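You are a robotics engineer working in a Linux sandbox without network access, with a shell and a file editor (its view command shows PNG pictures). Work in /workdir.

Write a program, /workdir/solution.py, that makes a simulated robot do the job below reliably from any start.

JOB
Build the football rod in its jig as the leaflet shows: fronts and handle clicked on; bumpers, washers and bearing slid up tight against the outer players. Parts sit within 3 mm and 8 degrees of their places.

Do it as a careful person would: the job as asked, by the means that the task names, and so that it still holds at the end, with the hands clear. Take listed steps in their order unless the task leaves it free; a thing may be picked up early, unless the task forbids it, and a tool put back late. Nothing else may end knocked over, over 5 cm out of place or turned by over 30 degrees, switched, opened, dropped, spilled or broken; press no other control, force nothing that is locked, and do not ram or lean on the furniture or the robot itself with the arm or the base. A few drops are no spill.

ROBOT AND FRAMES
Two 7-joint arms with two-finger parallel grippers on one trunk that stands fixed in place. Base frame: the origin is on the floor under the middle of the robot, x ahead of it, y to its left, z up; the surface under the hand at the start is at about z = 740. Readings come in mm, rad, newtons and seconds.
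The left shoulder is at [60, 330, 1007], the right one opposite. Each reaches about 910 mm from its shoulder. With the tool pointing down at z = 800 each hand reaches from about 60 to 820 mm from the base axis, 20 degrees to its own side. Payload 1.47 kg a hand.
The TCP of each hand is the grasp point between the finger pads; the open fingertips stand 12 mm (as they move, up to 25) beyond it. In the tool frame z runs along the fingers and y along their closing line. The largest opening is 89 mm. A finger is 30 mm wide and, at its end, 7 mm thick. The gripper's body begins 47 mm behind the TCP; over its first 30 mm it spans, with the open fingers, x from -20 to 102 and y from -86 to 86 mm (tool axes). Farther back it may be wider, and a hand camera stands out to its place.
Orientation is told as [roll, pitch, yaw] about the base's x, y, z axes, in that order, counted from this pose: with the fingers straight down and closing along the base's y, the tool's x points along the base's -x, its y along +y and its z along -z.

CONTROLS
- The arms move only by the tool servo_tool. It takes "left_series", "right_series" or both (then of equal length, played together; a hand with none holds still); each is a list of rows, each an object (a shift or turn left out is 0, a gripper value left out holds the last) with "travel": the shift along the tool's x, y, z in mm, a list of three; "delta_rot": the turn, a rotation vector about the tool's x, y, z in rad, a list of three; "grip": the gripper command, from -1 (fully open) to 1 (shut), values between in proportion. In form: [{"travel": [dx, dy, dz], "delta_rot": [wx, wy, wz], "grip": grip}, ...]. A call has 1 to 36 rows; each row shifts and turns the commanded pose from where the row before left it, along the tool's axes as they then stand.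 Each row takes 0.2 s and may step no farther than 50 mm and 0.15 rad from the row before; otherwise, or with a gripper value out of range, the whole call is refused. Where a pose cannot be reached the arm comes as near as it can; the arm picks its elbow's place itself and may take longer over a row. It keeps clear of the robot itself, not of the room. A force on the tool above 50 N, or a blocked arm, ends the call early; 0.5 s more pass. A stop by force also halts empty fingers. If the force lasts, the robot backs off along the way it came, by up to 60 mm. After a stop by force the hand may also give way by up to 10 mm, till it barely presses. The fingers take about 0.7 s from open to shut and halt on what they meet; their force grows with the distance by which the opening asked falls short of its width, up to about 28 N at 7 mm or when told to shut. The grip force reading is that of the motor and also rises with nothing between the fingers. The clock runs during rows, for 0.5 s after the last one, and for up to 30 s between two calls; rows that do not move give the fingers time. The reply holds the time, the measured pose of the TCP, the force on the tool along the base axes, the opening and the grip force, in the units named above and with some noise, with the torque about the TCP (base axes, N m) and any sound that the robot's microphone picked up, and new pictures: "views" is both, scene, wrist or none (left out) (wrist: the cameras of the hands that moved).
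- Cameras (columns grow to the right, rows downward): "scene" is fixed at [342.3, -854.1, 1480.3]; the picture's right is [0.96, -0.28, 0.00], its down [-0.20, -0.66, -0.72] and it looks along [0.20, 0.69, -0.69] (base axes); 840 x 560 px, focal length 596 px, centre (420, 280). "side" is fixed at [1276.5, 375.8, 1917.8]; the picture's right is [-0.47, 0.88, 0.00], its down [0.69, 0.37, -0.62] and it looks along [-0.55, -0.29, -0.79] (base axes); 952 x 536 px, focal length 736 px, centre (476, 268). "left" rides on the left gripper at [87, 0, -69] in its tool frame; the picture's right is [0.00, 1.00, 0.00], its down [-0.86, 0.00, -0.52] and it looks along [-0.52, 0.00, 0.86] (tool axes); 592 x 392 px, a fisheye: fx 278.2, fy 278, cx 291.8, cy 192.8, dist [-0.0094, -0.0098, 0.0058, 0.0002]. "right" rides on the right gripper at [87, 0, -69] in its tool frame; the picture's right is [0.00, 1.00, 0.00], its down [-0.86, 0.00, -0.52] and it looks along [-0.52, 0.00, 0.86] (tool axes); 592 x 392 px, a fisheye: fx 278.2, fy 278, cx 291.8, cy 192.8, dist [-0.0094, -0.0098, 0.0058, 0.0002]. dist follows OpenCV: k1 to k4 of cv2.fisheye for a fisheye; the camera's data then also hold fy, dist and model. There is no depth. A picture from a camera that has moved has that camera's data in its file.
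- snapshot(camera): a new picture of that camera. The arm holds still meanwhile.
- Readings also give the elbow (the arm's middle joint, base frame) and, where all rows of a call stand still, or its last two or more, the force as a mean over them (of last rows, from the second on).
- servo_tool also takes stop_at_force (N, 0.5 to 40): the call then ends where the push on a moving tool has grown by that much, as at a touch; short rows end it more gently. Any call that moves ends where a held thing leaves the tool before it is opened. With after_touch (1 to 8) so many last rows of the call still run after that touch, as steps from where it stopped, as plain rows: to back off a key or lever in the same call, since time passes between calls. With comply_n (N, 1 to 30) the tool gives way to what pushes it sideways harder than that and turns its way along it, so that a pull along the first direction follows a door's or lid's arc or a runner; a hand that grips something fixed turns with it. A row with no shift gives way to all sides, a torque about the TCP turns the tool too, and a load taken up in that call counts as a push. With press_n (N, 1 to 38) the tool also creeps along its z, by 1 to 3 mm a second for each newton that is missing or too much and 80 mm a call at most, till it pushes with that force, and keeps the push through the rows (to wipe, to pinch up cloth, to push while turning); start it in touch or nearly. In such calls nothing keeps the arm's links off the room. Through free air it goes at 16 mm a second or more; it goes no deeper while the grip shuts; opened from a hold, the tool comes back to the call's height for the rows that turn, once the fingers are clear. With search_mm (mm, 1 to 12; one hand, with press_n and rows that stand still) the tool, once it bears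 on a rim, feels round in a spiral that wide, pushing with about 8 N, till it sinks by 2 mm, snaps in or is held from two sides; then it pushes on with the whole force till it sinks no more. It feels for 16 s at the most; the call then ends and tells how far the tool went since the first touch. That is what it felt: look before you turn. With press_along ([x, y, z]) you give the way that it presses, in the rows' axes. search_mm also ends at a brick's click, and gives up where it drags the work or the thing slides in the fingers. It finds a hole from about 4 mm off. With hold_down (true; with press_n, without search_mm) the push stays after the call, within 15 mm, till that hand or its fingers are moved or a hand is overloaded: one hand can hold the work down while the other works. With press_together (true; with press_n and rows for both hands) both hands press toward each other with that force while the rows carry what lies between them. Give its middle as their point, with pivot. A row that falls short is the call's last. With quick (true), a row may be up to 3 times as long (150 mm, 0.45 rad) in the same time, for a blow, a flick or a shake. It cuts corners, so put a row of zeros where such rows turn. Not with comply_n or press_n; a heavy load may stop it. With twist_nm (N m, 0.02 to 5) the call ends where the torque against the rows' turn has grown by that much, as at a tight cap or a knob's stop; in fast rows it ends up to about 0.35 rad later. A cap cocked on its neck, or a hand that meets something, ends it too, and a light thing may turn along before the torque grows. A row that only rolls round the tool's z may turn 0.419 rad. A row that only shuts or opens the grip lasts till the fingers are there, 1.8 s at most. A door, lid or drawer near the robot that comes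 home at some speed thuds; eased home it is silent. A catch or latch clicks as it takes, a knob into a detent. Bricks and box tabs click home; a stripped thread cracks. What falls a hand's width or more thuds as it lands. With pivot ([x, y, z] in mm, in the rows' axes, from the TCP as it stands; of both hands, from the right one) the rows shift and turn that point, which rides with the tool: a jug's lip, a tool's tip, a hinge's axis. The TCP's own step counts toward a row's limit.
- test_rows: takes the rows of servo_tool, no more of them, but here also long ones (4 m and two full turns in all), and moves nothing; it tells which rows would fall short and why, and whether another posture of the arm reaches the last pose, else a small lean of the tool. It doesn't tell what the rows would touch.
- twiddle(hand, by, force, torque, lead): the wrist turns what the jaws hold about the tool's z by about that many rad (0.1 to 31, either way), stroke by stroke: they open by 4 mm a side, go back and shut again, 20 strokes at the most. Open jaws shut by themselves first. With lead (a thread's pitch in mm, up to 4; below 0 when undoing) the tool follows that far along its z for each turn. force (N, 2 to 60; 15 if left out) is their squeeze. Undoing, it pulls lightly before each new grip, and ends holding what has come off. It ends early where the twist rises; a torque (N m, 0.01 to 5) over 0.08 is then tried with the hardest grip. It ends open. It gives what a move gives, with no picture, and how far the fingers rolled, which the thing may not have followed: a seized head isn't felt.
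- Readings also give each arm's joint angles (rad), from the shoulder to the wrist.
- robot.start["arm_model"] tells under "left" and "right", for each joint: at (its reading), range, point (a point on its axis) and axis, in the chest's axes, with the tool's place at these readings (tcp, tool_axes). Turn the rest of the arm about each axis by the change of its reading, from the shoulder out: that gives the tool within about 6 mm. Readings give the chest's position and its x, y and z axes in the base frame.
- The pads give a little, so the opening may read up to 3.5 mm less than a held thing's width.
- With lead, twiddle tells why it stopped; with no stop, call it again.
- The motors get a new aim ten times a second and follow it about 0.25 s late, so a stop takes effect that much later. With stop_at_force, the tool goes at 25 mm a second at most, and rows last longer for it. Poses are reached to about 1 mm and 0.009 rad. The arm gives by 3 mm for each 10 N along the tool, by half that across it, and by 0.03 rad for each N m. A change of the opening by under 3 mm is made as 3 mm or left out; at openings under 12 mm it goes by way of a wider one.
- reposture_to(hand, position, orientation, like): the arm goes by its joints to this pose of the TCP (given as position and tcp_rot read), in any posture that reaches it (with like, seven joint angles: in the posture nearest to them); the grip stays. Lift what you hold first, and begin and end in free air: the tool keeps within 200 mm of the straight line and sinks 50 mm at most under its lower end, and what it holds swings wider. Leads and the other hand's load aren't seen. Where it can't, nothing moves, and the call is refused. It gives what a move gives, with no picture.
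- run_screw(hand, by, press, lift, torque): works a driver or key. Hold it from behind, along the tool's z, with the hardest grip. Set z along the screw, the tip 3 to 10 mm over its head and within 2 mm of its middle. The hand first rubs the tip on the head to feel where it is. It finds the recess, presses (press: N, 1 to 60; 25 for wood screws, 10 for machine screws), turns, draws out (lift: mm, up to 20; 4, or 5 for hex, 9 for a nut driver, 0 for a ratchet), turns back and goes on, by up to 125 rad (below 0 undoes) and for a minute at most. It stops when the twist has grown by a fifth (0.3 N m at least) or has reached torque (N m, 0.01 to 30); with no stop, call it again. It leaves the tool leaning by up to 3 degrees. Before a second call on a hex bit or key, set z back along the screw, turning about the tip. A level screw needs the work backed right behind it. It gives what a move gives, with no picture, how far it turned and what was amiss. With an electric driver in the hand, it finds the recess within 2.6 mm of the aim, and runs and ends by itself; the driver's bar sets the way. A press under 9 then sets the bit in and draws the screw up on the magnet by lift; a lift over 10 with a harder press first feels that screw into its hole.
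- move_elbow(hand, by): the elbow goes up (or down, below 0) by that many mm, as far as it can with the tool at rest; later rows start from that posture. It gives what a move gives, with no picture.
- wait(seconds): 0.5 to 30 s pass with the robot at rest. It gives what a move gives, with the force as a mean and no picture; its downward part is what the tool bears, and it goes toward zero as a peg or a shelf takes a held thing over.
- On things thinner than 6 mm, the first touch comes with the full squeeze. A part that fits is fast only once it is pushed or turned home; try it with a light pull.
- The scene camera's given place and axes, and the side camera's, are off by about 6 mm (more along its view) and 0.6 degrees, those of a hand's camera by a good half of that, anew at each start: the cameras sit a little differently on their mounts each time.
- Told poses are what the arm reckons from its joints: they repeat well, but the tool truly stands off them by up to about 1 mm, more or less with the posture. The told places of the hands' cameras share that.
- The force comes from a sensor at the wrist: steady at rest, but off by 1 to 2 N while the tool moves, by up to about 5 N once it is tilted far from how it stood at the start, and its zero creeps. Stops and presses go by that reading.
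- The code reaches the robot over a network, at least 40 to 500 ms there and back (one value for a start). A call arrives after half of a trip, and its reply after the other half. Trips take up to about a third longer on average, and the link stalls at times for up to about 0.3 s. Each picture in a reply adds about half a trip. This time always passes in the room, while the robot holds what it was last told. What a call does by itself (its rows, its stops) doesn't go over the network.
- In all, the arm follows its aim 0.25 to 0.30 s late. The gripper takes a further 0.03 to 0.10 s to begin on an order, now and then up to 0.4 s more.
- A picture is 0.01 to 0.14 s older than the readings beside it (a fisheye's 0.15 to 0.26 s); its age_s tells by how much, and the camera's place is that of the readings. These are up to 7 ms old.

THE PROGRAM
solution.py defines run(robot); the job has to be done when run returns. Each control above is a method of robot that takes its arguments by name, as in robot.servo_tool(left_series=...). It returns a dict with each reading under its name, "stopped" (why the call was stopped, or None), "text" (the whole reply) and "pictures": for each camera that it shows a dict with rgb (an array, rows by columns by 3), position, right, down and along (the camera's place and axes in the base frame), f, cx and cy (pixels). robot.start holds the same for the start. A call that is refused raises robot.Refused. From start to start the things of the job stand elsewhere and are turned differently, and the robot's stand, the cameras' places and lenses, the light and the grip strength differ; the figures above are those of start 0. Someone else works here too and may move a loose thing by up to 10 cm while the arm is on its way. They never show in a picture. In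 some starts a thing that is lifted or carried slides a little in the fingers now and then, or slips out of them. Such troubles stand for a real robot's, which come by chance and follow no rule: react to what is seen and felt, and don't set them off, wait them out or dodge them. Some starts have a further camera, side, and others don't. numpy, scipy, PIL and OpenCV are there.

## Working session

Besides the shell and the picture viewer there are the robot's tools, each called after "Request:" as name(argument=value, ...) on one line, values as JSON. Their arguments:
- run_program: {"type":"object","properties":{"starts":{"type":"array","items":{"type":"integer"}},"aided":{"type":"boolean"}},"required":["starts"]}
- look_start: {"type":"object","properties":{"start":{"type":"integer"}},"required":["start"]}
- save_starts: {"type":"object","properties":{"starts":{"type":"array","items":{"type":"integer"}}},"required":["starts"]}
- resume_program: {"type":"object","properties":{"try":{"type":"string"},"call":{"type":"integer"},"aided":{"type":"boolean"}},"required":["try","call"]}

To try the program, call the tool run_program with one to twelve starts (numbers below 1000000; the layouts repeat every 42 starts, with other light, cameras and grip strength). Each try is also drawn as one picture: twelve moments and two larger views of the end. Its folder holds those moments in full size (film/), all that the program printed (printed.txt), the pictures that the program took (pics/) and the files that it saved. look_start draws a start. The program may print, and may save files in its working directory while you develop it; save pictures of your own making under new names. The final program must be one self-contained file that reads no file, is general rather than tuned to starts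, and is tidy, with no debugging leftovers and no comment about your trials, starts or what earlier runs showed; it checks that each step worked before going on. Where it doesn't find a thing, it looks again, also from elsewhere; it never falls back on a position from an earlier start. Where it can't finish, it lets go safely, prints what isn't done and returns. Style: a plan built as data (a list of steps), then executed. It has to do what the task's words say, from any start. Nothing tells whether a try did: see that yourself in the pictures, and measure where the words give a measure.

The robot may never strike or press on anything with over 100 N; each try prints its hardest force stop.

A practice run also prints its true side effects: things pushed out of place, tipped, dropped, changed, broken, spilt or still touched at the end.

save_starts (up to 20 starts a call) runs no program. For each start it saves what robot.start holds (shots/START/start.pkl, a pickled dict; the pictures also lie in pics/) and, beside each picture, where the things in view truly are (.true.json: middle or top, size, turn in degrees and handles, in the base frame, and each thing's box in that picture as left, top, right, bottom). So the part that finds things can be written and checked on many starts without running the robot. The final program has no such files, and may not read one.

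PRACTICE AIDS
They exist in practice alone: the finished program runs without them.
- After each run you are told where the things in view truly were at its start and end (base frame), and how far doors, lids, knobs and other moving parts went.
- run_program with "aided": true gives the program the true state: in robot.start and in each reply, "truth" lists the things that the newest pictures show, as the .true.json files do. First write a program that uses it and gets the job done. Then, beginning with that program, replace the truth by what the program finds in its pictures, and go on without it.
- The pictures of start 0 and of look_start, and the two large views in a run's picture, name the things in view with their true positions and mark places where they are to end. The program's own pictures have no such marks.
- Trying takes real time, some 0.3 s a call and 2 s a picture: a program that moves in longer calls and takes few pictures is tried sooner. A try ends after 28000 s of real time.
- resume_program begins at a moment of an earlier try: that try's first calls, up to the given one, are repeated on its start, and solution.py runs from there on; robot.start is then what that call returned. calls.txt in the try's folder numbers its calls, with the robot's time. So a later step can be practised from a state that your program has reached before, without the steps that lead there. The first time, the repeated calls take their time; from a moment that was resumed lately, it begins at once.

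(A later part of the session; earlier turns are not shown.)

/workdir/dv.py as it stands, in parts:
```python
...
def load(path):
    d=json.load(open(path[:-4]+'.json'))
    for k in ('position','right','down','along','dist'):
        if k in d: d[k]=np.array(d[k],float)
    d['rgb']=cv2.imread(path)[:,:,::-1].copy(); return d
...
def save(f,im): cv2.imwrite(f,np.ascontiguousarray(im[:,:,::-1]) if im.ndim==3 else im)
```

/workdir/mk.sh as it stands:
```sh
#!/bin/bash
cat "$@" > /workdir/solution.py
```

View /workdir/tmp/a.png

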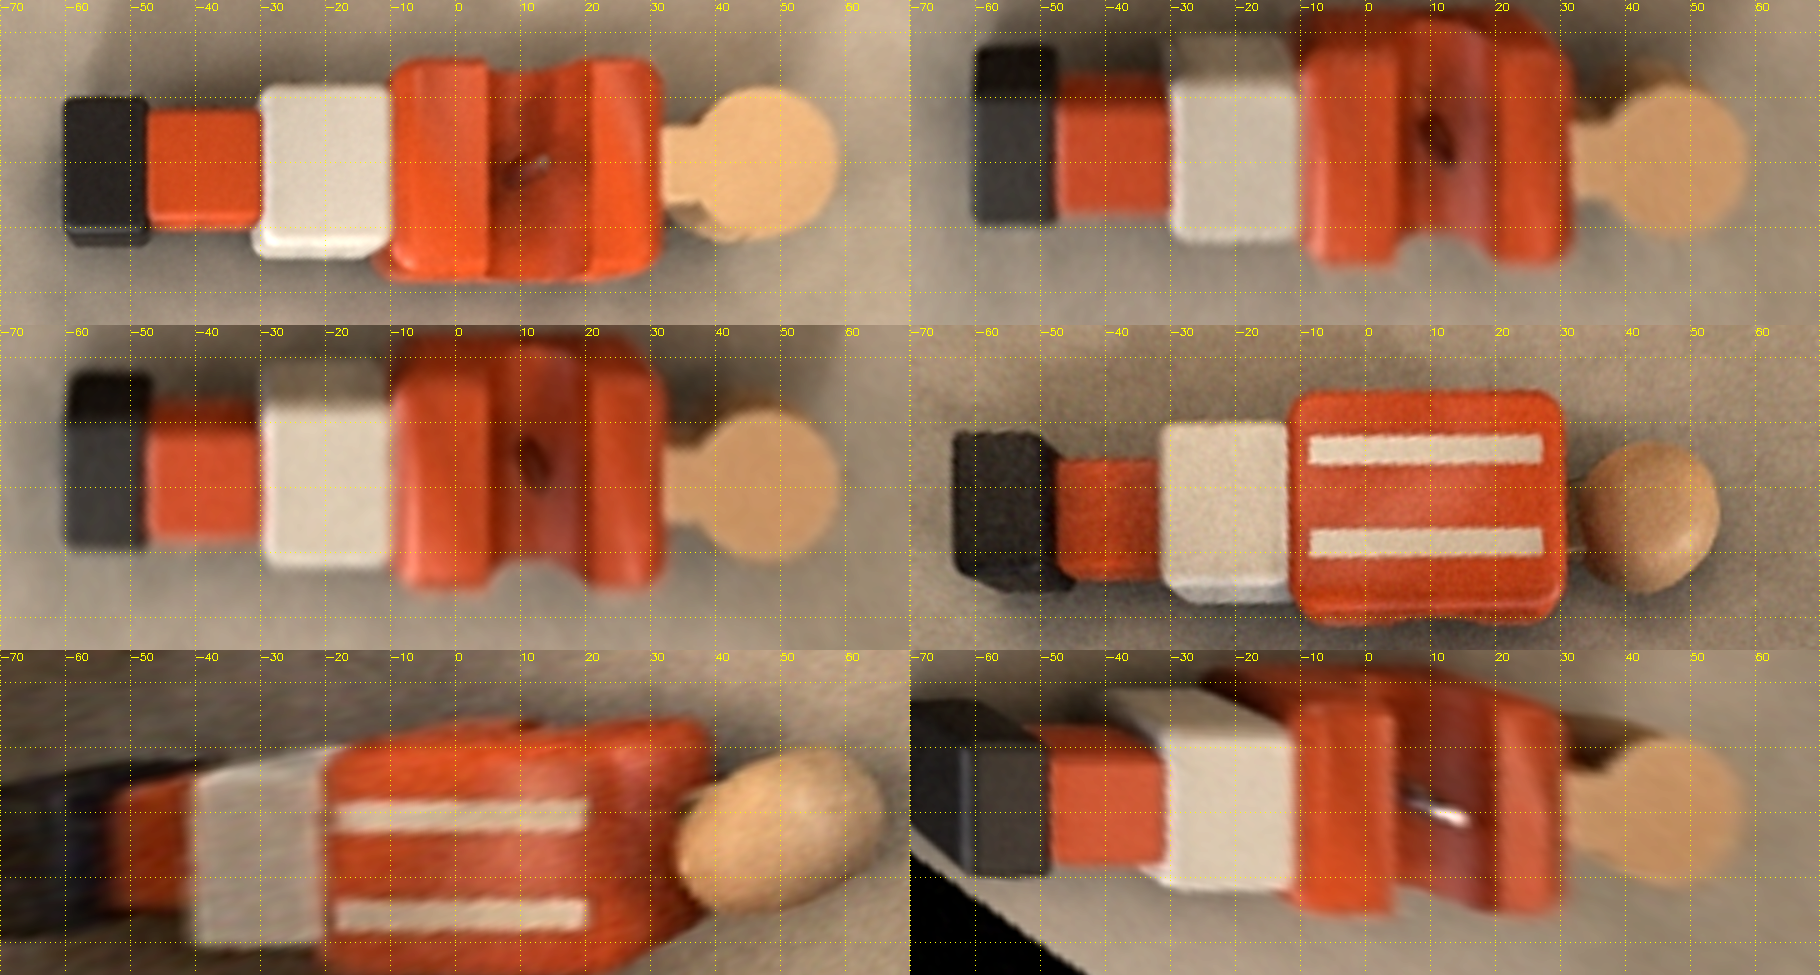

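View /workdir/tmp/b.png

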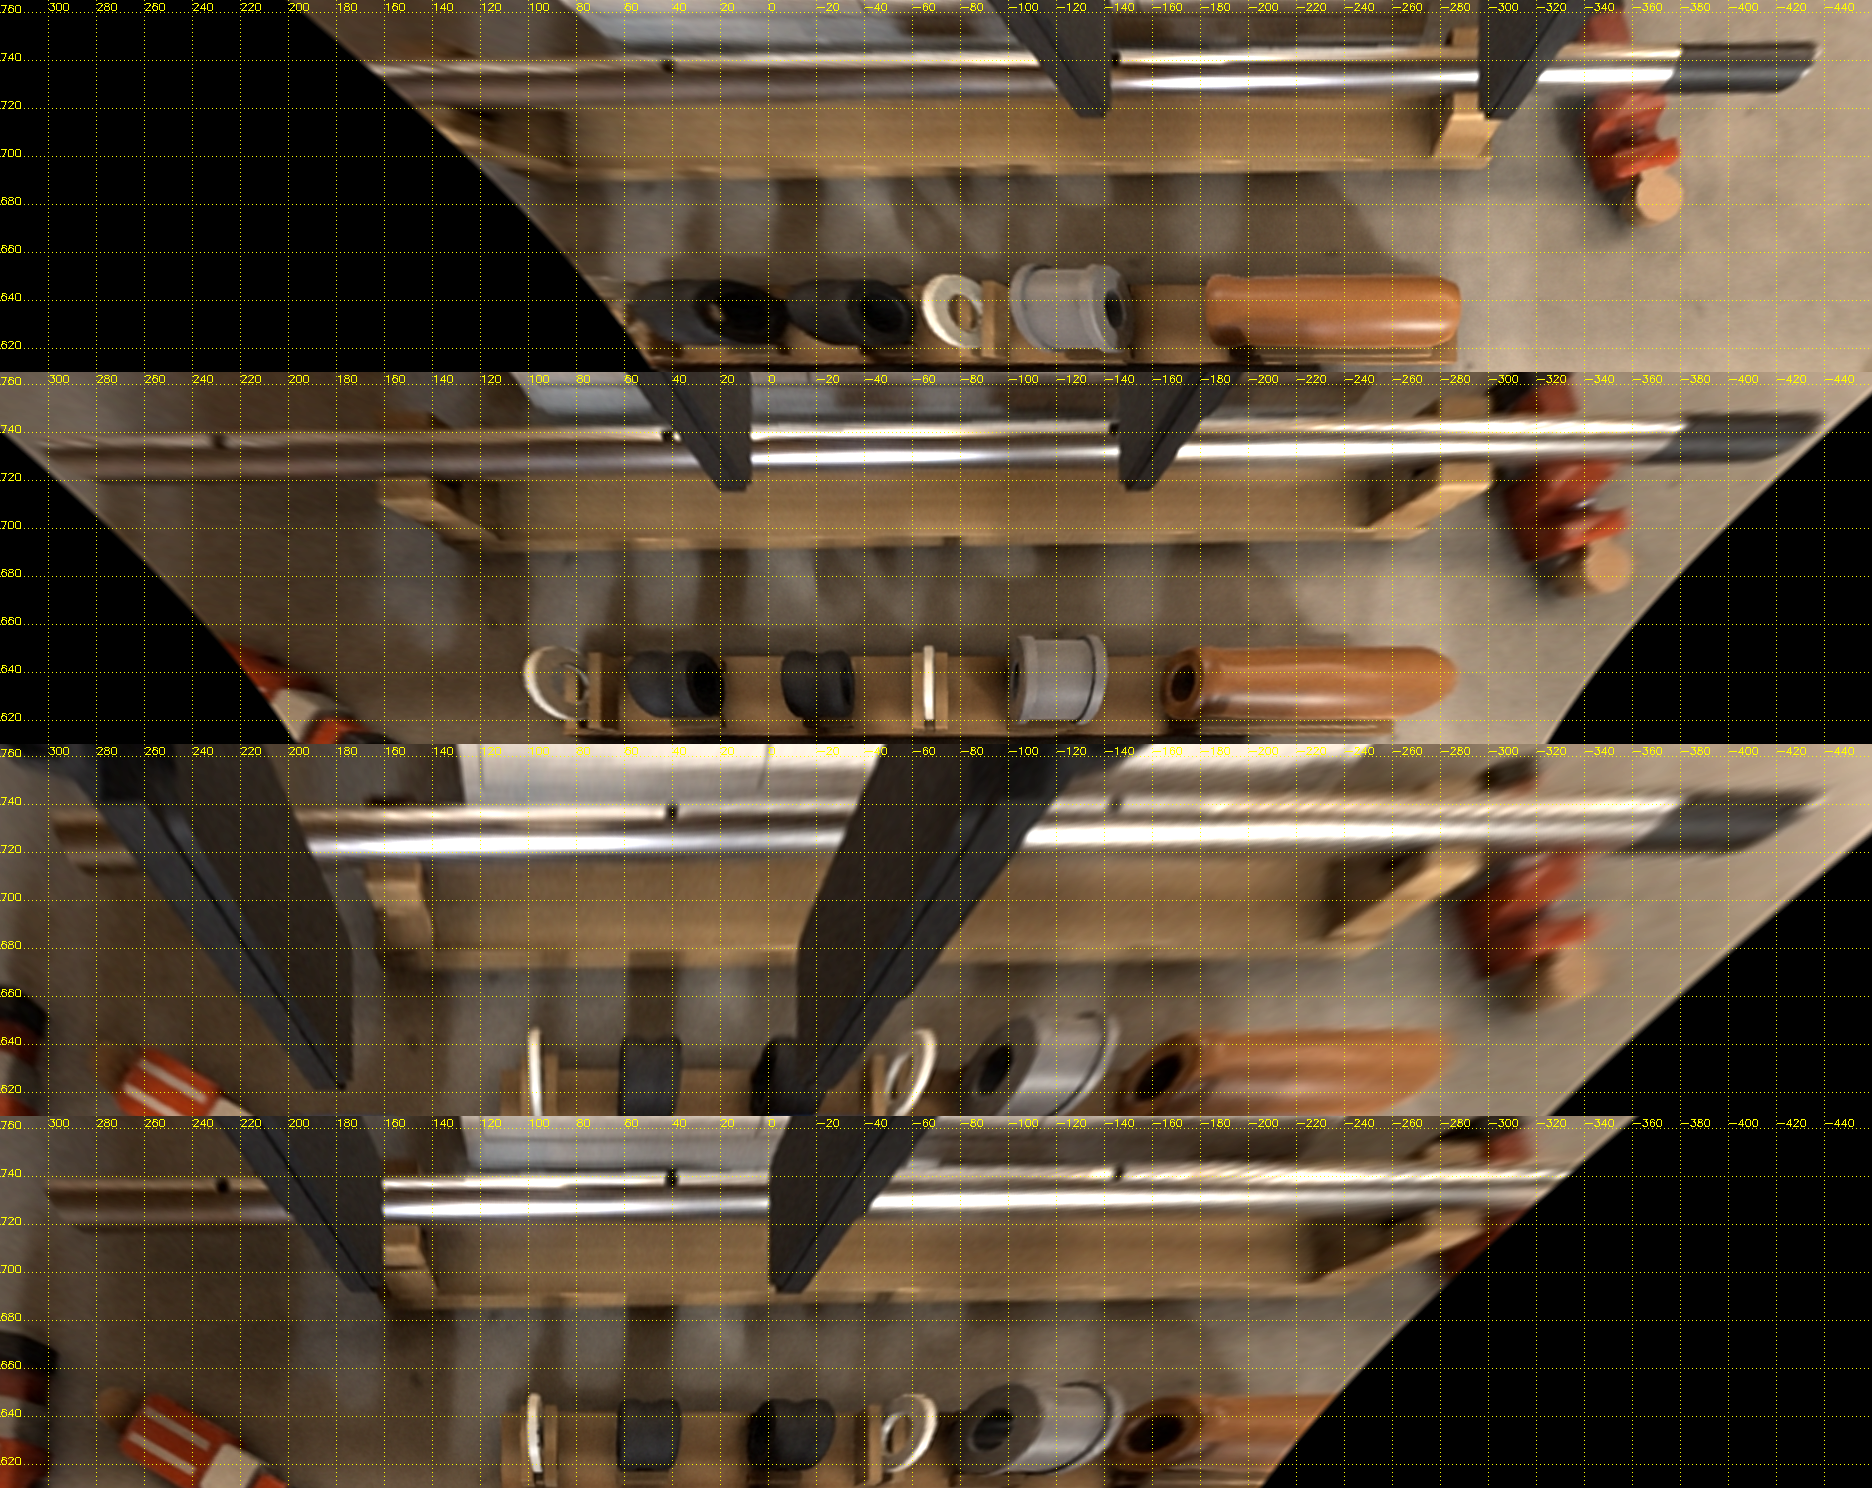

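```bash
mkdir -p /workdir/src; cd /workdir; cat > src/10_geometry.py <<'E'
import cv2
import numpy as np
from scipy.spatial import ConvexHull
from scipy.spatial.transform import Rotation

# ---------------------------------------------------------------- poses

X, Y, Z = np.eye(3)
TOOL_DOWN = np.diag([-1.0, 1.0, -1.0, 1.0])


def unit(v):
    return v / np.maximum(np.linalg.norm(v, axis=-1, keepdims=True), 1e-9)


def wrap(angle):
    return (angle + np.pi) % (2 * np.pi) - np.pi


def pose(shift=(0, 0, 0), turn=(0, 0, 0)):
    """A 4 x 4 pose from a shift and a rotation vector."""
    T = np.eye(4)
    T[:3, :3] = cv2.Rodrigues(np.array(turn, float))[0]
    T[:3, 3] = shift
    return T


def flat_pose(x, y, z, yaw):
    return pose((x, y, z), (0, 0, yaw))


def inverse(T):
    U = np.eye(4)
    U[:3, :3] = T[:3, :3].T
    U[:3, 3] = -T[:3, :3].T @ T[:3, 3]
    return U


def apply(T, points):
    return np.asarray(points, float) @ T[:3, :3].T + T[:3, 3]


def shifted(T, by):
    """The pose moved by a vector of the base frame."""
    return pose(by) @ T


def turn_of(T):
    return Rotation.from_matrix(T[:3, :3]).as_rotvec()


def yaw_of(T):
    return np.arctan2(T[1, 0], T[0, 0])


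def distance(A, B):
    return np.linalg.norm(A[:3, 3] - B[:3, 3])


# ---------------------------------------------------------------- shapes

class Solid:
    """A convex piece of a thing. One without a colour only hides others."""

    def __init__(self, points, colour=None):
        hull = ConvexHull(points)
        self.colour = colour
        self.points = hull.points[hull.vertices]
        self.planes = np.unique(hull.equations.round(6), axis=0)
        ends, normals = [], []
        for face, others in enumerate(hull.neighbors):
            for corner, other in enumerate(others):
                pair = hull.equations[[face, other], :3]
                if other > face and pair[0] @ pair[1] < 0.99999:
                    ends.append(hull.points[np.delete(hull.simplices[face], corner)])
                    normals.append(pair)
        self.ends, self.normals = np.array(ends), np.array(normals)

    def outline(self, eye, spacing):
        """Points on the outline as seen from eye, with tangents and outward normals."""
        facing = np.einsum("eki,ei->ek", self.normals, eye - self.ends[:, 0]) > 0
        rim = facing[:, 0] != facing[:, 1]
        a, b = self.ends[rim, 0], self.ends[rim, 1]
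        sight = unit((a + b) / 2 - eye)
        length = np.linalg.norm(np.cross(b - a, sight), axis=1)
        total = np.cumsum(length)
        at = np.arange(spacing / 2, length.sum(), spacing)
        edge = np.searchsorted(total, at)
        points = b[edge] + (a - b)[edge] * ((total[edge] - at) / length[edge])[:, None]
        tangents = unit(b - a)[edge]
        normals = unit(np.cross(tangents, points - eye))
        normals *= np.sign(np.sum(normals * self.normals[rim].sum(1)[edge], 1))[:, None]
        return points, tangents, normals

    def entry(self, eye, points):
        """Where the rays from eye through the points enter (1 is at the point; inf is a miss)."""
        rate = (points - eye) @ self.planes[:, :3].T
        rate[np.abs(rate) < 1e-9] = 1e-9
        t = -(self.planes[:, :3] @ eye + self.planes[:, 3]) / rate
        enter = np.where(rate < 0, t, 0).max(1)
        leave = np.where(rate > 0, t, np.inf).min(1)
        return np.where(enter < leave, enter, np.inf)


def corners(xs, ys, zs):
    return np.array([(x, y, z) for x in xs for y in ys for z in zs], float)


def block(xs, ys, zs, colour=None):
    return Solid(corners(xs, ys, zs), colour)


def slab(xs, half_width, layers, radius, colour):
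    """A block with round corners; layers are (height, inset)."""
    points = []
    for z, inset in layers:
        r = max(radius - inset, 0.01)
        for a in np.linspace(0, np.pi / 2, 4):
            cut = inset + r * (1 - np.array([np.cos(a), np.sin(a)]))
            points.append(corners((xs[0] + cut[0], xs[1] - cut[0]), (cut[1] - half_width, half_width - cut[1]), [z]))
    return Solid(np.vstack(points), colour)


def lathe(profile, colour=None, sides=32):
    """A round piece about the y axis; the profile is (y, radius)."""
    a = np.arange(sides) * 2 * np.pi / sides
    return Solid(np.vstack([np.c_[r * np.cos(a), np.full(sides, y), r * np.sin(a)] for y, r in profile]), colour)
E
cat > src/20_vision.py <<'E'


# ---------------------------------------------------------------- pictures

class View:
    """A picture with its lens and the pose of its camera."""

    def __init__(self, picture, mount=None):
        self.rgb = cv2.GaussianBlur(np.asarray(picture["rgb"], np.float32), (0, 0), 0.7)
        self.focal = np.array([picture["f"], picture.get("fy", picture["f"])])
        self.centre = np.array([picture["cx"], picture["cy"]]) + CENTRE_SHIFT
        self.dist = picture["dist"] if picture.get("model") == "fisheye" else None
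        self.told = np.eye(4)
        self.told[:3, :3] = Rotation.from_matrix(np.c_[picture["right"], picture["down"], picture["along"]]).as_matrix()
        self.told[:3, 3] = picture["position"]
        self.pose = self.told if mount is None else self.told @ mount
        self.blockers = []

    def bend(self, angle):
        return 1 + sum(k * angle ** (2 * i + 2) for i, k in enumerate(self.dist))

    def lens(self, q):
        """Pixels of points in the camera's frame."""
        if self.dist is None:
            return self.centre + self.focal * q[..., :2] / np.maximum(q[..., 2:], 1.0)
        r = np.maximum(np.hypot(q[..., 0], q[..., 1]), 1e-9)
        angle = np.arctan2(r, q[..., 2])
        return self.centre + self.focal * q[..., :2] * (angle * self.bend(angle) / r)[..., None]

    def pixels(self, points):
        return self.lens(apply(inverse(self.pose), points))

    def shows(self, pixels, margin=2):
        size = np.array(self.rgb.shape[1::-1])
        inside = np.all((pixels > margin) & (pixels < size - 1 - margin), axis=-1)
        if self.dist is not None:
            inside &= np.linalg.norm((pixels - self.centre) / self.focal, axis=-1) < 1.03 - margin / self.focal[0]
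        return inside

    def sample(self, pixels):
        grid = np.asarray(pixels, np.float32).reshape(len(pixels), -1, 2)
        colours = cv2.remap(self.rgb, grid, None, cv2.INTER_CUBIC, borderMode=cv2.BORDER_REPLICATE)
        return np.maximum(colours, 0).reshape(np.shape(pixels)[:-1] + (3,))

    def hidden(self, points, others=()):
        """Which points of the base frame lie behind the camera's own hand or the other things."""
        result = np.zeros(len(points), bool)
        for solids, T in [*self.blockers, *others]:
            back = inverse(T)
            for solid in solids:
                result |= solid.entry(apply(back, self.pose[:3, 3]), apply(back, points)) < 1
        return result


CENTRE_SHIFT = 0.0


def likeness(rgb, colour):
    """A number that is higher on the named colour than on what lies round it."""
    r, g, b = np.moveaxis(rgb, -1, 0)
    total = r + g + b + 25
    light = np.log(total)
    if colour == "blue":
        return 3.0 * (b - r) / total
    if colour == "orange":
        return 3.0 * (r - g) / total
    if colour == "tan":
        return 0.7 * light + 2.0 * (r - b) / total - 4.0 * np.maximum((r - g) / total - 0.2, 0)
    if colour == "white":
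        return light - 2.0 * np.abs(r - b) / total
    if colour == "black":
        return -light
    return 4.0 * (b - r) / total


def model_edges(view, solids, T, others, spacing=3.0):
    """Visible outline points of a model at pose T, in the model's frame."""
    eye = apply(inverse(T), view.pose[:3, 3])
    found = []
    for solid in solids:
        if solid.colour:
            per_pixel = np.linalg.norm(solid.points.mean(0) - eye) / view.focal[0]
            points, tangents, normals = solid.outline(eye, spacing * per_pixel)
            found.append((points, tangents, normals, np.full(len(points), solid.colour, object)))
    points, tangents, normals, colours = (np.concatenate(part) for part in zip(*found))
    keep = view.shows(view.pixels(apply(T, points)), 4)
    points, tangents, normals, colours = points[keep], tangents[keep], normals[keep], colours[keep]
    reach = np.linalg.norm(points - eye, axis=1)
    step = normals * (reach / view.focal[0])[:, None]
    names = np.array([solid.colour for solid in solids], object)
    keep = np.ones(len(points), bool)
    for pixels_out in (-2.0, -0.3, 0.3, 2.0):
        entries = np.array([solid.entry(eye, points + pixels_out * step) for solid in solids])
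        depth = (entries.min(0) - 1) * reach
        same = np.isfinite(depth) & (names[entries.argmin(0)] == colours)
        keep &= same if pixels_out < 0 else ~same & (depth > -3)
    for pixels_out in (-2.0, 3.0):
        keep &= ~view.hidden(apply(T, points + pixels_out * step), others)
    return points[keep], tangents[keep], normals[keep], colours[keep]


def match_edges(view, edges, T, radius):
    """Looks across each outline point for its edge: model points, pixels, normals and weights."""
    points, tangents, normals, colours = edges
    at = view.pixels(apply(T, points))
    along = unit(view.pixels(apply(T, points + 0.1 * tangents)) - at)
    across = along[:, ::-1] * (1, -1)
    across *= np.sign(np.sum(across * (view.pixels(apply(T, points + 0.1 * normals)) - at), 1))[:, None]
    offsets = np.arange(-radius - 2, radius + 2.01, 0.5)
    line = at[:, None] + offsets[:, None] * across[:, None]
    rgb = sum(view.sample(line + side * along[:, None]) for side in (-1, 0, 1)) / 3
    like = np.zeros(rgb.shape[:2])
    for colour in set(colours):
        like[colours == colour] = likeness(rgb[colours == colour], colour)
    drop = np.clip(like[:, :-6] - like[:, 6:], 0, 1)
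    slope = np.linalg.norm(rgb[:, 2:-4] - rgb[:, 4:-2], axis=-1)
    offsets = offsets[3:-3]
    peak = (slope[:, 1:-1] >= slope[:, :-2]) & (slope[:, 1:-1] > slope[:, 2:])
    score = peak * (drop * np.sqrt(slope))[:, 1:-1] * np.exp(-0.7 * (offsets[1:-1] / radius) ** 2)
    best, rows = score.argmax(1) + 1, np.arange(len(points))
    before, top, after = (slope[rows, best + i] for i in (-1, 0, 1))
    offset = offsets[best] + np.clip(0.25 * (after - before) / np.maximum(2 * top - before - after, 1e-6), -0.3, 0.3)
    weight = np.clip((drop[rows, best] - 0.08) / 0.3, 0, 1) * np.clip(top / 6, 0, 1) * (score.max(1) > 0)
    return points, at + offset[:, None] * across, across, weight


class Fit:
    """Fits a model's outline to pictures.

    place(x, view) gives the model's pose in the camera's frame for the parameters x, which start
    at zero and are expected within sigma. agreement is the share of the outline that was found."""

    def __init__(self, views, solids, place, sigma, radii=(8, 5, 3, 2), others=()):
        sigma = np.asarray(sigma, float)
        x = np.zeros(len(sigma))
        self.x, self.agreement, self.count, self.spread = x, 0.0, 0, sigma
        for radius in radii:
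            matches = []
            for view in views:
                T = view.pose @ place(x, view)
                edges = model_edges(view, solids, T, others)
                if len(edges[0]):
                    matches.append((view, *match_edges(view, edges, T, radius)))
            if not matches:
                return
            weight = np.concatenate([match[4] for match in matches])

            def misses(x):
                return np.concatenate([np.sum((view.lens(apply(place(x, view), points)) - pixels) * across, 1)
                                       for view, points, pixels, across, _ in matches])

            for scale in radius * np.array([0.6, 0.4, 0.25, 0.25]):
                miss = misses(x)
                slopes = np.array([(misses(x + 1e-3 * s) - miss) * 1e3 for s in np.diag(sigma)]).T
                w = weight / (1 + (miss / scale) ** 2) ** 2
                normal = slopes.T @ (w[:, None] * slopes) + np.eye(len(x))
                x = x - sigma * np.linalg.solve(normal, slopes.T @ (w * miss) + x / sigma)
        self.matches, self.miss = matches, misses(x)
        self.x, self.count = x, len(weight)
        self.agreement = float(np.mean((weight > 0.3) & (np.abs(self.miss) < 1.0)))
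        self.spread = sigma * np.sqrt(np.diag(np.linalg.inv(normal)))
E
cat > dv2.py <<'E'
from dv import load,save,truth,glob,json,pickle
import glob as _g
for f in sorted(_g.glob('/workdir/src/[0-9]*.py')): exec(compile(open(f).read(),f,'exec'))
def draw(view,fit,s=2,gain=1.4):
    im=cv2.resize(np.clip(view.rgb*gain,0,255).astype(np.uint8),None,fx=s,fy=s,interpolation=cv2.INTER_CUBIC);k=0
    for v,pts,pix,acr,w in fit.matches:
        m=fit.miss[k:k+len(w)];k+=len(w)
        if v is view:
            for p,ww,mm in zip(pix+acr*m[:,None],w,m):
                cv2.circle(im,tuple(int(q) for q in (p+.5)*s),1 if s>2 else 0,(0,255,0) if ww>.3 and abs(mm)<1 else (255,0,255),-1)
    return im
E
cat > m4.py <<'E'
from dv2 import *
import time
def jig(g):
    S=[]
    for y in (-g['sp'],0,g['sp']):
        for sg,x0 in ((1,g['h0']),(-1,g['f0'])):
            zs=(g['zb'],50)
            for s in (-1,1): S.append(block((sg*x0,sg*g['xo']),(y+s*g['yi'],y+s*g['yo']),zs,'blue'))
            S.append(block((sg*g['xi'],sg*g['xo']),(y-g['yi']-1,y+g['yi']+1),zs,'blue'))
            S.append(block((sg*x0,sg*g['xo']),(y-g['yo'],y+g['yo']),(10,g['zb'])))
        S.append(block((-45,40),(y-14,y+14),(10,g['zb'])))
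    return S
g=dict(sp=186,h0=37.5,f0=42.5,zb=42,yi=11.7,yo=20,xo=69,xi=61)
F=sorted(glob.glob('runs/005_start0/pics/*right.png'))[7:]
e=np.load('tmp/e0r.npy')
V=[View(load(f),pose(e[:3],e[3:])) for f in F]
J=flat_pose(531.3,-14,740,0)
def go(V,g,radii,J,show=False):
    place=lambda x,v: inverse(v.pose@pose(x[:3],x[3:6]))@J@flat_pose(*x[6:10])
    f=Fit(V,jig(g),place,[3]*3+[.006]*3+[5,5,1,.03],radii)
    w=np.concatenate([m[4] for m in f.matches])
    return f,np.sum(w*np.minimum(f.miss**2,1))/w.sum()
t=time.time();f,c=go(V,g,(8,5,3,2),J);print(time.time()-t,f.x.round(3),f.agreement,f.count,c,f.spread.round(3))
J=J@flat_pose(*f.x[6:10])
for v in V: v.pose=v.pose@pose(f.x[:3],f.x[3:6])
for it in range(2):
  for k in g:
    cs=[go(V,{**g,k:g[k]+d},(2,),J)[1] for d in (-.4,0,.4)]
    d=.4*(cs[0]-cs[2])/2/max(cs[0]+cs[2]-2*cs[1],1e-4);g[k]=round(float(g[k]+np.clip(d,-.8,.8)),2)
  f,c=go(V,g,(2,2),J);print(g,c,f.agreement,f.x.round(3))
  J=J@flat_pose(*f.x[6:10])
  for v in V: v.pose=v.pose@pose(f.x[:3],f.x[3:6])
M=inverse(V[0].told)@V[0].pose
print(J[:3,3],yaw_of(J),M[:3,3],turn_of(M));np.save('tmp/M0r.npy',M)
for v in V:
    f1=Fit([v],jig(g),lambda x,v:inverse(v.pose)@J@flat_pose(*x),[3,3,3,.02],(3,2));print(f1.x.round(3),round(f1.agreement,2),f1.count)
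save('tmp/a.png',np.vstack([np.hstack([draw(V[i],f,2)[:500,150:1050] for i in r]) for r in ((0,2),(6,14))]))
E
python3 m4.py
```

```text
1.2103705406188965 [-0.191  0.291 -0.735 -0.     0.002 -0.001  0.087  0.224  0.812  0.   ] 0.8436571428571429 4375 0.3332555827708638 [0.077 0.164 0.103 0.001 0.    0.    0.053 0.035 0.135 0.   ]
{'sp': 185.2, 'h0': 38.3, 'f0': 42.41, 'zb': 41.42, 'yi': 11.82, 'yo': 19.87, 'xo': 68.85, 'xi': 60.53} 0.19676758723588092 0.9302540415704388 [ 0.273 -0.372  0.733 -0.    -0.001 -0.    -0.139 -0.616 -0.143  0.   ]
{'sp': 185.04, 'h0': 38.29, 'f0': 42.32, 'zb': 41.29, 'yi': 11.81, 'yo': 19.82, 'xo': 68.72, 'xi': 60.62} 0.1861720261554246 0.9377449850126816 [ 0.023 -0.123  0.075 -0.    -0.    -0.    -0.025 -0.1    0.087 -0.   ]
[531.22325889 -14.49251371 740.7554888 ] 0.0006818389978584815 [-0.50244166  3.4029632  -3.84755037] [-0.00057105 -0.00153877  0.00172508]
[-0.009 -0.248 -0.06  -0.001] 0.95 287
[-0.061  0.332  0.927 -0.002] 0.98 326
[ 0.18  -0.076 -0.078 -0.   ] 0.95 401
[ 0.057 -0.291 -0.133  0.   ] 0.99 334
[-0.043 -0.052  0.271  0.   ] 0.98 356
[-0.066  0.03  -0.017 -0.   ] 0.95 225
[-0.2   -0.129 -0.236  0.001] 1.0 171
[ 0.216 -0.155 -0.116 -0.   ] 0.99 141
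[-0.101  0.104 -0.108 -0.   ] 0.95 286
[-0.246  0.144 -0.184  0.   ] 0.97 223
[-0.147  0.107 -0.379 -0.   ] 0.94 247
[ 0.01  -0.053 -0.014  0.   ] 0.97 345
[-0.164 -0.06   0.176  0.   ] 0.94 162
[-0.194  0.162  0.348  0.   ] 0.86 290
[ 0.242  0.099  0.13  -0.002] 0.95 237
[-0.278  0.027  0.381  0.001] 0.91 314
```

```bash
cd /workdir; python3 - <<'E'
s=open('src/20_vision.py').read()
s=s.replace(' + CENTRE_SHIFT','').replace('CENTRE_SHIFT = 0.0\n\n\n','')
open('src/20_vision.py','w').write(s)
E
cat > src/15_things.py <<'E'


# ---------------------------------------------------------------- the things of the job (mm)
# The jig's frame lies on the table under the middle nest: x toward the heads, y to the rod's short end.

NESTS = (185.0, 0.0, -185.0)
BED = 42.0
RIM = 50.7
HALF = 14.0
GROOVE = 13.0
ROD_RADIUS = 8.0


def jig_solids():
    solids = []
    for y in NESTS:
        for end, start in ((1, 38.3), (-1, 42.3)):
            for side in (-1, 1):
                solids.append(block((end * start, end * 68.7), (y + side * 11.8, y + side * 19.8), (BED, RIM), "blue"))
            solids.append(block((end * 60.6, end * 68.7), (y - 13, y + 13), (BED, RIM), "blue"))
            solids.append(block((end * start, end * 68.7), (y - 19.8, y + 19.8), (0, BED)))
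        solids.append(block((-43, 39), (y - 14, y + 14), (0, BED)))
    return solids


JIG = jig_solids()
E
cat > src/30_hands.py <<'E'


# ---------------------------------------------------------------- the hands

OPEN = 88.8


def tip_length(width):
    """How far the fingertips stand beyond the TCP at an opening."""
    return np.sqrt(55.0 ** 2 - (width / 2 - 9.0) ** 2) - 29.9


def tool_pose(position, yaw, lean=(0, 0, 0)):
    """Fingers down, turned by yaw and then leant by a rotation vector of the base frame."""
    return pose(position, lean) @ pose(turn=(0, 0, yaw)) @ TOOL_DOWN


def yaw_and_lean(T):
    axis = np.cross(-Z, T[:3, 2])
    lean = unit(axis) * np.arctan2(np.linalg.norm(axis), -T[2, 2])
    return yaw_of(pose(turn=-lean) @ T @ TOOL_DOWN), lean


class Hand:
    """One arm with its gripper and camera."""

    def __init__(self, rig, name):
        self.rig, self.name = rig, name
        self.side = 1 if name == "left" else -1
        self.shoulder = np.add(rig.reading["chest position"], rig.reading["arm_model"][name]["point"][0])
        self.mount = np.eye(4)
        self.aim = self.tool
        self.yaw = self.wound_yaw(self.aim)

    @property
    def tool(self):
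        turn = Rotation.from_euler("xyz", self.rig.reading[self.name + "_tcp_rot"]).as_rotvec()
        return pose(self.rig.reading[self.name + "_position"], turn) @ TOOL_DOWN

    @property
    def width(self):
        return self.rig.reading[self.name + "_width"]

    @property
    def force(self):
        return np.array(self.rig.reading[self.name + "_wrist_force"], float)

    def wrist_turn(self, T):
        """How far the last joint stands from its stop, which faces the shoulder (0 to 2 pi)."""
        out = T[:3, 3] - 247 * T[:3, 2] - self.shoulder
        return (self.side * (yaw_and_lean(T)[0] - np.arctan2(out[1], out[0])) + 0.3) % (2 * np.pi) - 0.3

    def wound_yaw(self, T):
        yaw = yaw_and_lean(T)[0]
        return yaw + 2 * np.pi * np.round((self.side * self.wrist_turn(T) - yaw) / (2 * np.pi))

    def stretch(self, T):
        """Distance from the shoulder to the wrist at this tool pose; the arm spans 648 mm."""
        out = T[:3, 3] - 247 * T[:3, 2] - self.shoulder
        along = out @ T[:3, 2]
        return np.hypot(along, np.sqrt(max(out @ out - along ** 2, 0)) - 76)

    def line(self, start, yaw, goal, step, count=None):
        """Poses from start to goal, turning the way that the wrist allows, and the yaw at the end."""
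        lean, (end_yaw, end_lean) = yaw_and_lean(start)[1], yaw_and_lean(goal)
        turn = wrap(end_yaw - yaw)
        if abs(turn) > 0.35:
            turn = self.wound_yaw(goal) - yaw
        swing = np.hypot(turn, np.linalg.norm(end_lean - lean)) + 0.4 * min(abs(turn), np.linalg.norm(end_lean - lean))
        count = count or int(max(distance(start, goal) / step, swing / 0.13)) + 1
        poses = [tool_pose(start[:3, 3] + (goal[:3, 3] - start[:3, 3]) * s, yaw + turn * s, lean + (end_lean - lean) * s)
                 for s in np.arange(1, count + 1) / count]
        return poses, yaw + turn

    def move(self, *goals, step=45.0, width=None, **options):
        return self.rig.move({self: goals}, step, width, **options)

    def settle(self, goal, tolerance=0.35):
        return self.rig.settle({self: goal}, tolerance)

    def grip(self, width):
        self.rig.grip([self], width)
        return self.width

    def look(self):
        view = View(self.rig.robot.snapshot(camera=self.name)["pictures"][self.name], self.mount)
        view.tool = self.tool
        return view


class Rig:
    """The robot with its latest readings."""

    def __init__(self, robot):
        self.robot, self.reading = robot, dict(robot.start)
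        self.left, self.right = Hand(self, "left"), Hand(self, "right")
        self.hands = (self.left, self.right)

    def send(self, series, **options):
        reply = self.robot.servo_tool(**{hand.name + "_series": rows for hand, rows in series.items()}, **options)
        self.reading.update(reply)
        return reply["stopped"]

    def grip(self, hands, width):
        self.send({hand: [{"grip": float(np.clip(1 - 2 * width / OPEN, -1, 1))}] for hand in hands})

    def move(self, goals, step=45.0, width=None, **options):
        """Moves one hand or both through their goal poses. Returns why it was stopped, or None."""
        paths = {hand: [hand.aim] for hand in goals}
        yaws = {hand: hand.yaw for hand in goals}
        for leg in zip(*goals.values()):
            count = max(len(hand.line(paths[hand][-1], yaws[hand], goal, step)[0]) for hand, goal in zip(goals, leg))
            for hand, goal in zip(goals, leg):
                poses, yaws[hand] = hand.line(paths[hand][-1], yaws[hand], goal, step, count)
                paths[hand] += poses
        length = len(next(iter(paths.values())))
        for first in range(0, length - 1, 36):
            series = {}
            for hand, path in paths.items():
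                steps = [inverse(a) @ b for a, b in zip(path[first:first + 36], path[first + 1:])]
                series[hand] = [{"travel": T[:3, 3].tolist(), "delta_rot": turn_of(T).tolist()} for T in steps]
                if width is not None:
                    series[hand][0]["grip"] = float(np.clip(1 - 2 * width / OPEN, -1, 1))
            stopped = self.send(series, **options)
            for hand, path in paths.items():
                self.track(hand, path[first:first + 37], stopped or "press_n" in options)
            if stopped:
                return stopped
        return None

    @staticmethod
    def track(hand, path, cut_short):
        """Keeps up with where the arm is commanded to be, which its readings scatter round."""
        reached = min(range(len(path)), key=lambda i: np.linalg.norm((path[i] - hand.tool) * (100, 100, 100, 1)))
        for T in path[1:reached + 1] + [hand.tool]:
            hand.yaw += wrap(yaw_and_lean(T)[0] - hand.yaw)
        off = inverse(path[-1]) @ hand.tool
        loaded = np.linalg.norm(hand.force) > 4
        share = 1.0 if cut_short or (np.linalg.norm(off[:3, 3]) > 2.5 and not loaded) else 0.0 if loaded else 0.3
        hand.aim = path[-1] @ pose(share * off[:3, 3], share * turn_of(off))

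    def settle(self, goals, tolerance=0.35):
        """Moves to the goals and trims the pose until the readings agree with them."""
        stopped = self.move({hand: [goal] for hand, goal in goals.items()}, 25.0)
        for _ in range(5):
            trims = {}
            for hand, goal in goals.items():
                off = inverse(hand.tool) @ goal
                if np.linalg.norm(off[:2, 3]) > tolerance or abs(off[2, 3]) > 2 * tolerance \
                        or np.linalg.norm(turn_of(off)) > 0.006:
                    trims[hand] = [hand.aim @ pose(0.7 * off[:3, 3], 0.6 * turn_of(off))]
            if stopped or not trims:
                break
            stopped = self.move(trims)
        return stopped
E
cat > devlog.py <<'E'

# ---- development logging
_send=Rig.send
def _logsend(self,series,**o):
    r=_send(self,series,**o);self.n=getattr(self,'n',0)+1;R=self.reading
    snd=[l for l in R['text'].split('\n') if l.split(':')[0] not in ('time_s','chest position','chest axes') and not l.startswith(('left','right'))]
    for h in series:
        y,l=yaw_and_lean(h.tool)
        print(f"   [{R['time_s']:.0f}s] {h.name[0]} n={len(series[h])} {o or ''} p={R[h.name+'_position']} yaw={y:.3f} lean={l[:2].round(3)} w={h.width} g={R[h.name+'_grip_force']} F={R[h.name+'_wrist_force']} q7={R[h.name+'_joint angles'][6]}",snd or '')
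    return r
Rig.send=_logsend
E
cat > t1.py <<'E'
def run(robot):
    rig=Rig(robot);L,R=rig.hands
    J=flat_pose(531.2,-14.5,740,0.0007)
    # views of fronts
    for (x,y,z,w) in [(540,346,800,0),(501,346,800,1.2),(500,346,810,2.6),(480,346,800,4.0),(636,390,800,1.57),(600,300,800,3.0)]:
        L.move(tool_pose((x,y,z),w));L.look()
    # gripper seen by the other hand
    L.move(tool_pose((400,300,1000),1.57))
    R.move(tool_pose((400,-40,950),-1.57))
    L.move(tool_pose((400,170,1010),4.71,(-.6,0,0)))
    for w in (88.8,34): R.grip(w);L.look()
    R.move(tool_pose((400,-40,950),-3.14));L.look()
    L.move(tool_pose((400,330,1000),1.57))
    for (x,y,a,nest) in [(517,-341,-33,-185),(548,-515,140,0)]:
        P=flat_pose(x,y,740,np.radians(a))
        G=P@tool_pose((0,0,2+tip_length(34)),np.pi)
        R.move(shifted(G,80*Z),width=52);R.settle(shifted(G,30*Z));R.look()
        R.settle(G);R.grip(0);R.look()
        R.move(shifted(G,90*Z),step=20);R.look()
        D=J@pose((0,nest,BED))@inverse(P)@G
        R.move(shifted(D,40*Z));R.settle(shifted(D,14*Z));R.look()
        R.move(shifted(D,-3*Z),step=2,stop_at_force=4);R.look()
        R.grip(46);R.move(shifted(D,50*Z));R.look()
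        print([ (t['name'],t['centre'],t['yaw'],t['tilt']) for t in rig.reading.get('truth',[]) if 'back' in t['name']])
E
./mk.sh src/*.py devlog.py t1.py
```

```text
(no output)
```

Request:
run_program(starts=[0], aided=true)

```text
start 0: the program ran to its end; ended at 104 s after 68 calls; force stops 0; side effects: none; picture: runs/006_start0/film.png
truly, at the start (base frame, mm): player back middle [746.0, -385.0, 747.0], turned 106.0 degrees; player back middle [517.0, -341.0, 747.0], turned -123.0 degrees; player back middle [548.0, -515.0, 747.0], turned 50.0 degrees; football rod middle [740.0, -70.0, 772.0], turned -179.0 degrees; rod washer middle [640.0, 98.0, 764.0], turned -180.0 degrees; rod bumper middle [640.0, 48.0, 763.0], turned -180.0 degrees; rod bumper middle [640.0, -17.0, 763.0], turned -180.0 degrees; rod washer middle [640.0, -67.0, 764.0], turned -180.0 degrees; rod bearing middle [640.0, -122.0, 767.0], turned -180.0 degrees; player front middle [501.0, 346.0, 747.0], turned 167.0 degrees; player front middle [635.0, 265.0, 747.0], turned -30.0 degrees; player front middle [636.0, 369.0, 747.0], turned 80.0 degrees; rod handle middle [640.0, -237.0, 764.0], turned -180.0 degrees; fittings rack middle [639.0, -92.0, 749.0], turned -90.0 degrees; rod rest middle [739.0, -70.0, 756.0], turned -89.0 degrees
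truly, at the end (base frame, mm): player back middle [746.0, -385.0, 747.0], turned 106.0 degrees; player back middle [532.0, -200.0, 789.0], turned -90.0 degrees; player back middle [588.0, -550.0, 748.0], turned 59.0 degrees; football rod middle [740.0, -70.0, 772.0], turned -179.0 degrees; rod washer middle [640.0, 98.0, 764.0], turned -180.0 degrees; rod bumper middle [640.0, 48.0, 763.0], turned -180.0 degrees; rod bumper middle [640.0, -17.0, 763.0], turned -180.0 degrees; rod washer middle [640.0, -67.0, 764.0], turned -180.0 degrees; rod bearing middle [640.0, -122.0, 767.0], turned -180.0 degrees; player front middle [501.0, 346.0, 747.0], turned 167.0 degrees; player front middle [635.0, 265.0, 747.0], turned -30.0 degrees; player front middle [636.0, 369.0, 747.0], turned 80.0 degrees; rod handle middle [640.0, -237.0, 764.0], turned -180.0 degrees; fittings rack middle [639.0, -92.0, 749.0], turned -90.0 degrees; rod rest middle [739.0, -70.0, 756.0], turned -89.0 degrees; football rod leaflet middle [884.0, -75.0, 873.0], turned -90.0 degrees
7, -515.4, 796.8] yaw=-0.693 lean=[-0.006 -0.001] w=52.5 g=0.0 F=[0.3, 0.1, 0.2] q7=-2.941 
   [74s] r n=1  p=[548.8, -514.9, 797.0] yaw=-0.702 lean=[ 0.004 -0.003] w=52.5 g=0.1 F=[0.5, -0.2, 0.1] q7=-2.943 
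   [75s] r n=1  p=[547.4, -514.6, 797.1] yaw=-0.702 lean=[ 0.004 -0.003] w=52.5 g=0.0 F=[0.1, -0.2, -0.1] q7=-2.943 
   [76s] r n=1  p=[547.7, -514.6, 796.0] yaw=-0.691 lean=[-0.005 -0.001] w=52.5 g=0.1 F=[0.1, -0.4, 0.1] q7=-2.941 
   [77s] r n=1  p=[547.8, -515.4, 797.0] yaw=-0.702 lean=[ 0.004 -0.003] w=52.5 g=0.0 F=[0.3, -0.5, 0.1] q7=-2.943 
   [78s] r n=1  p=[547.7, -515.2, 795.8] yaw=-0.701 lean=[-0.002  0.008] w=52.5 g=0.1 F=[0.2, -0.5, 0.1] q7=-2.93 
   [79s] r n=2  p=[549.5, -517.8, 774.1] yaw=-0.705 lean=[-0.01  -0.004] w=54.1 g=3.6 F=[-3.7, -1.8, 12.2] q7=-2.939 
   [80s] r n=1  p=[548.7, -514.8, 766.2] yaw=-0.698 lean=[-0.007 -0.003] w=54.8 g=2.3 F=[-0.8, -1.8, 6.5] q7=-2.95 
   [81s] r n=1  p=[547.8, -513.9, 763.7] yaw=-0.696 lean=[0.006 0.002] w=54.5 g=1.4 F=[-0.4, -1.0, 3.7] q7=-2.962 
   [82s] r n=1  p=[547.6, -513.8, 764.8] yaw=-0.695 lean=[0.007 0.002] w=54.1 g=0.3 F=[0.8, 0.0, 2.5] q7=-2.964 
   [83s] r n=1  p=[547.5, -514.4, 765.4] yaw=-0.695 lean=[0.007 0.003] w=54.1 g=0.1 F=[0.5, 0.4, 2.3] q7=-2.965 
   [84s] r n=1  p=[548.1, -514.4, 767.1] yaw=-0.695 lean=[-0.002  0.004] w=53.5 g=0.3 F=[0.6, 0.6, 2.7] q7=-2.953 
   [89s] r n=1  p=[548.1, -515.8, 768.4] yaw=-0.698 lean=[-0.    -0.006] w=20.1 g=22.7 F=[0.4, -1.0, 4.8] q7=-2.958 
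   [91s] r n=5  p=[546.9, -515.7, 855.5] yaw=-0.698 lean=[ 0.002 -0.001] w=0.0 g=21.4 F=[0.2, -0.2, -0.3] q7=-2.897 
   [96s] r n=19  p=[532.4, -14.4, 848.0] yaw=3.140 lean=[-0.002  0.   ] w=0.0 g=22.0 F=[0.6, -0.1, -0.1] q7=0.49 
   [97s] r n=2  p=[531.3, -14.4, 821.9] yaw=-3.140 lean=[-0.     0.002] w=0.0 g=21.3 F=[0.1, -0.3, 0.1] q7=0.478 
   [100s] r n=9 {'stop_at_force': 4} p=[531.4, -14.5, 806.1] yaw=-3.140 lean=[ 0. -0.] w=0.0 g=21.1 F=[0.2, -0.1, 0.4] q7=0.473 ["stopped in row 9 (right hand): the force on the tool changed by as much as was asked; the commanded pose now lies on the row's line, as far along as the tool got"]
   [102s] r n=1  p=[531.0, -14.7, 806.0] yaw=-3.140 lean=[0.002 0.   ] w=45.9 g=0.0 F=[0.0, -0.4, 0.2] q7=0.471 
   [104s] r n=2  p=[530.6, -14.5, 857.4] yaw=-3.138 lean=[-0.     0.002] w=45.9 g=0.1 F=[0.6, -0.2, -0.2] q7=0.494 
[('player back', [746.0, -385.0, 747.0], 106.0, 0), ('player back', [532.0, -200.0, 789.0], -90.0, 0), ('player back', [588.0, -550.0, 748.0], 59.0, 0)]
```

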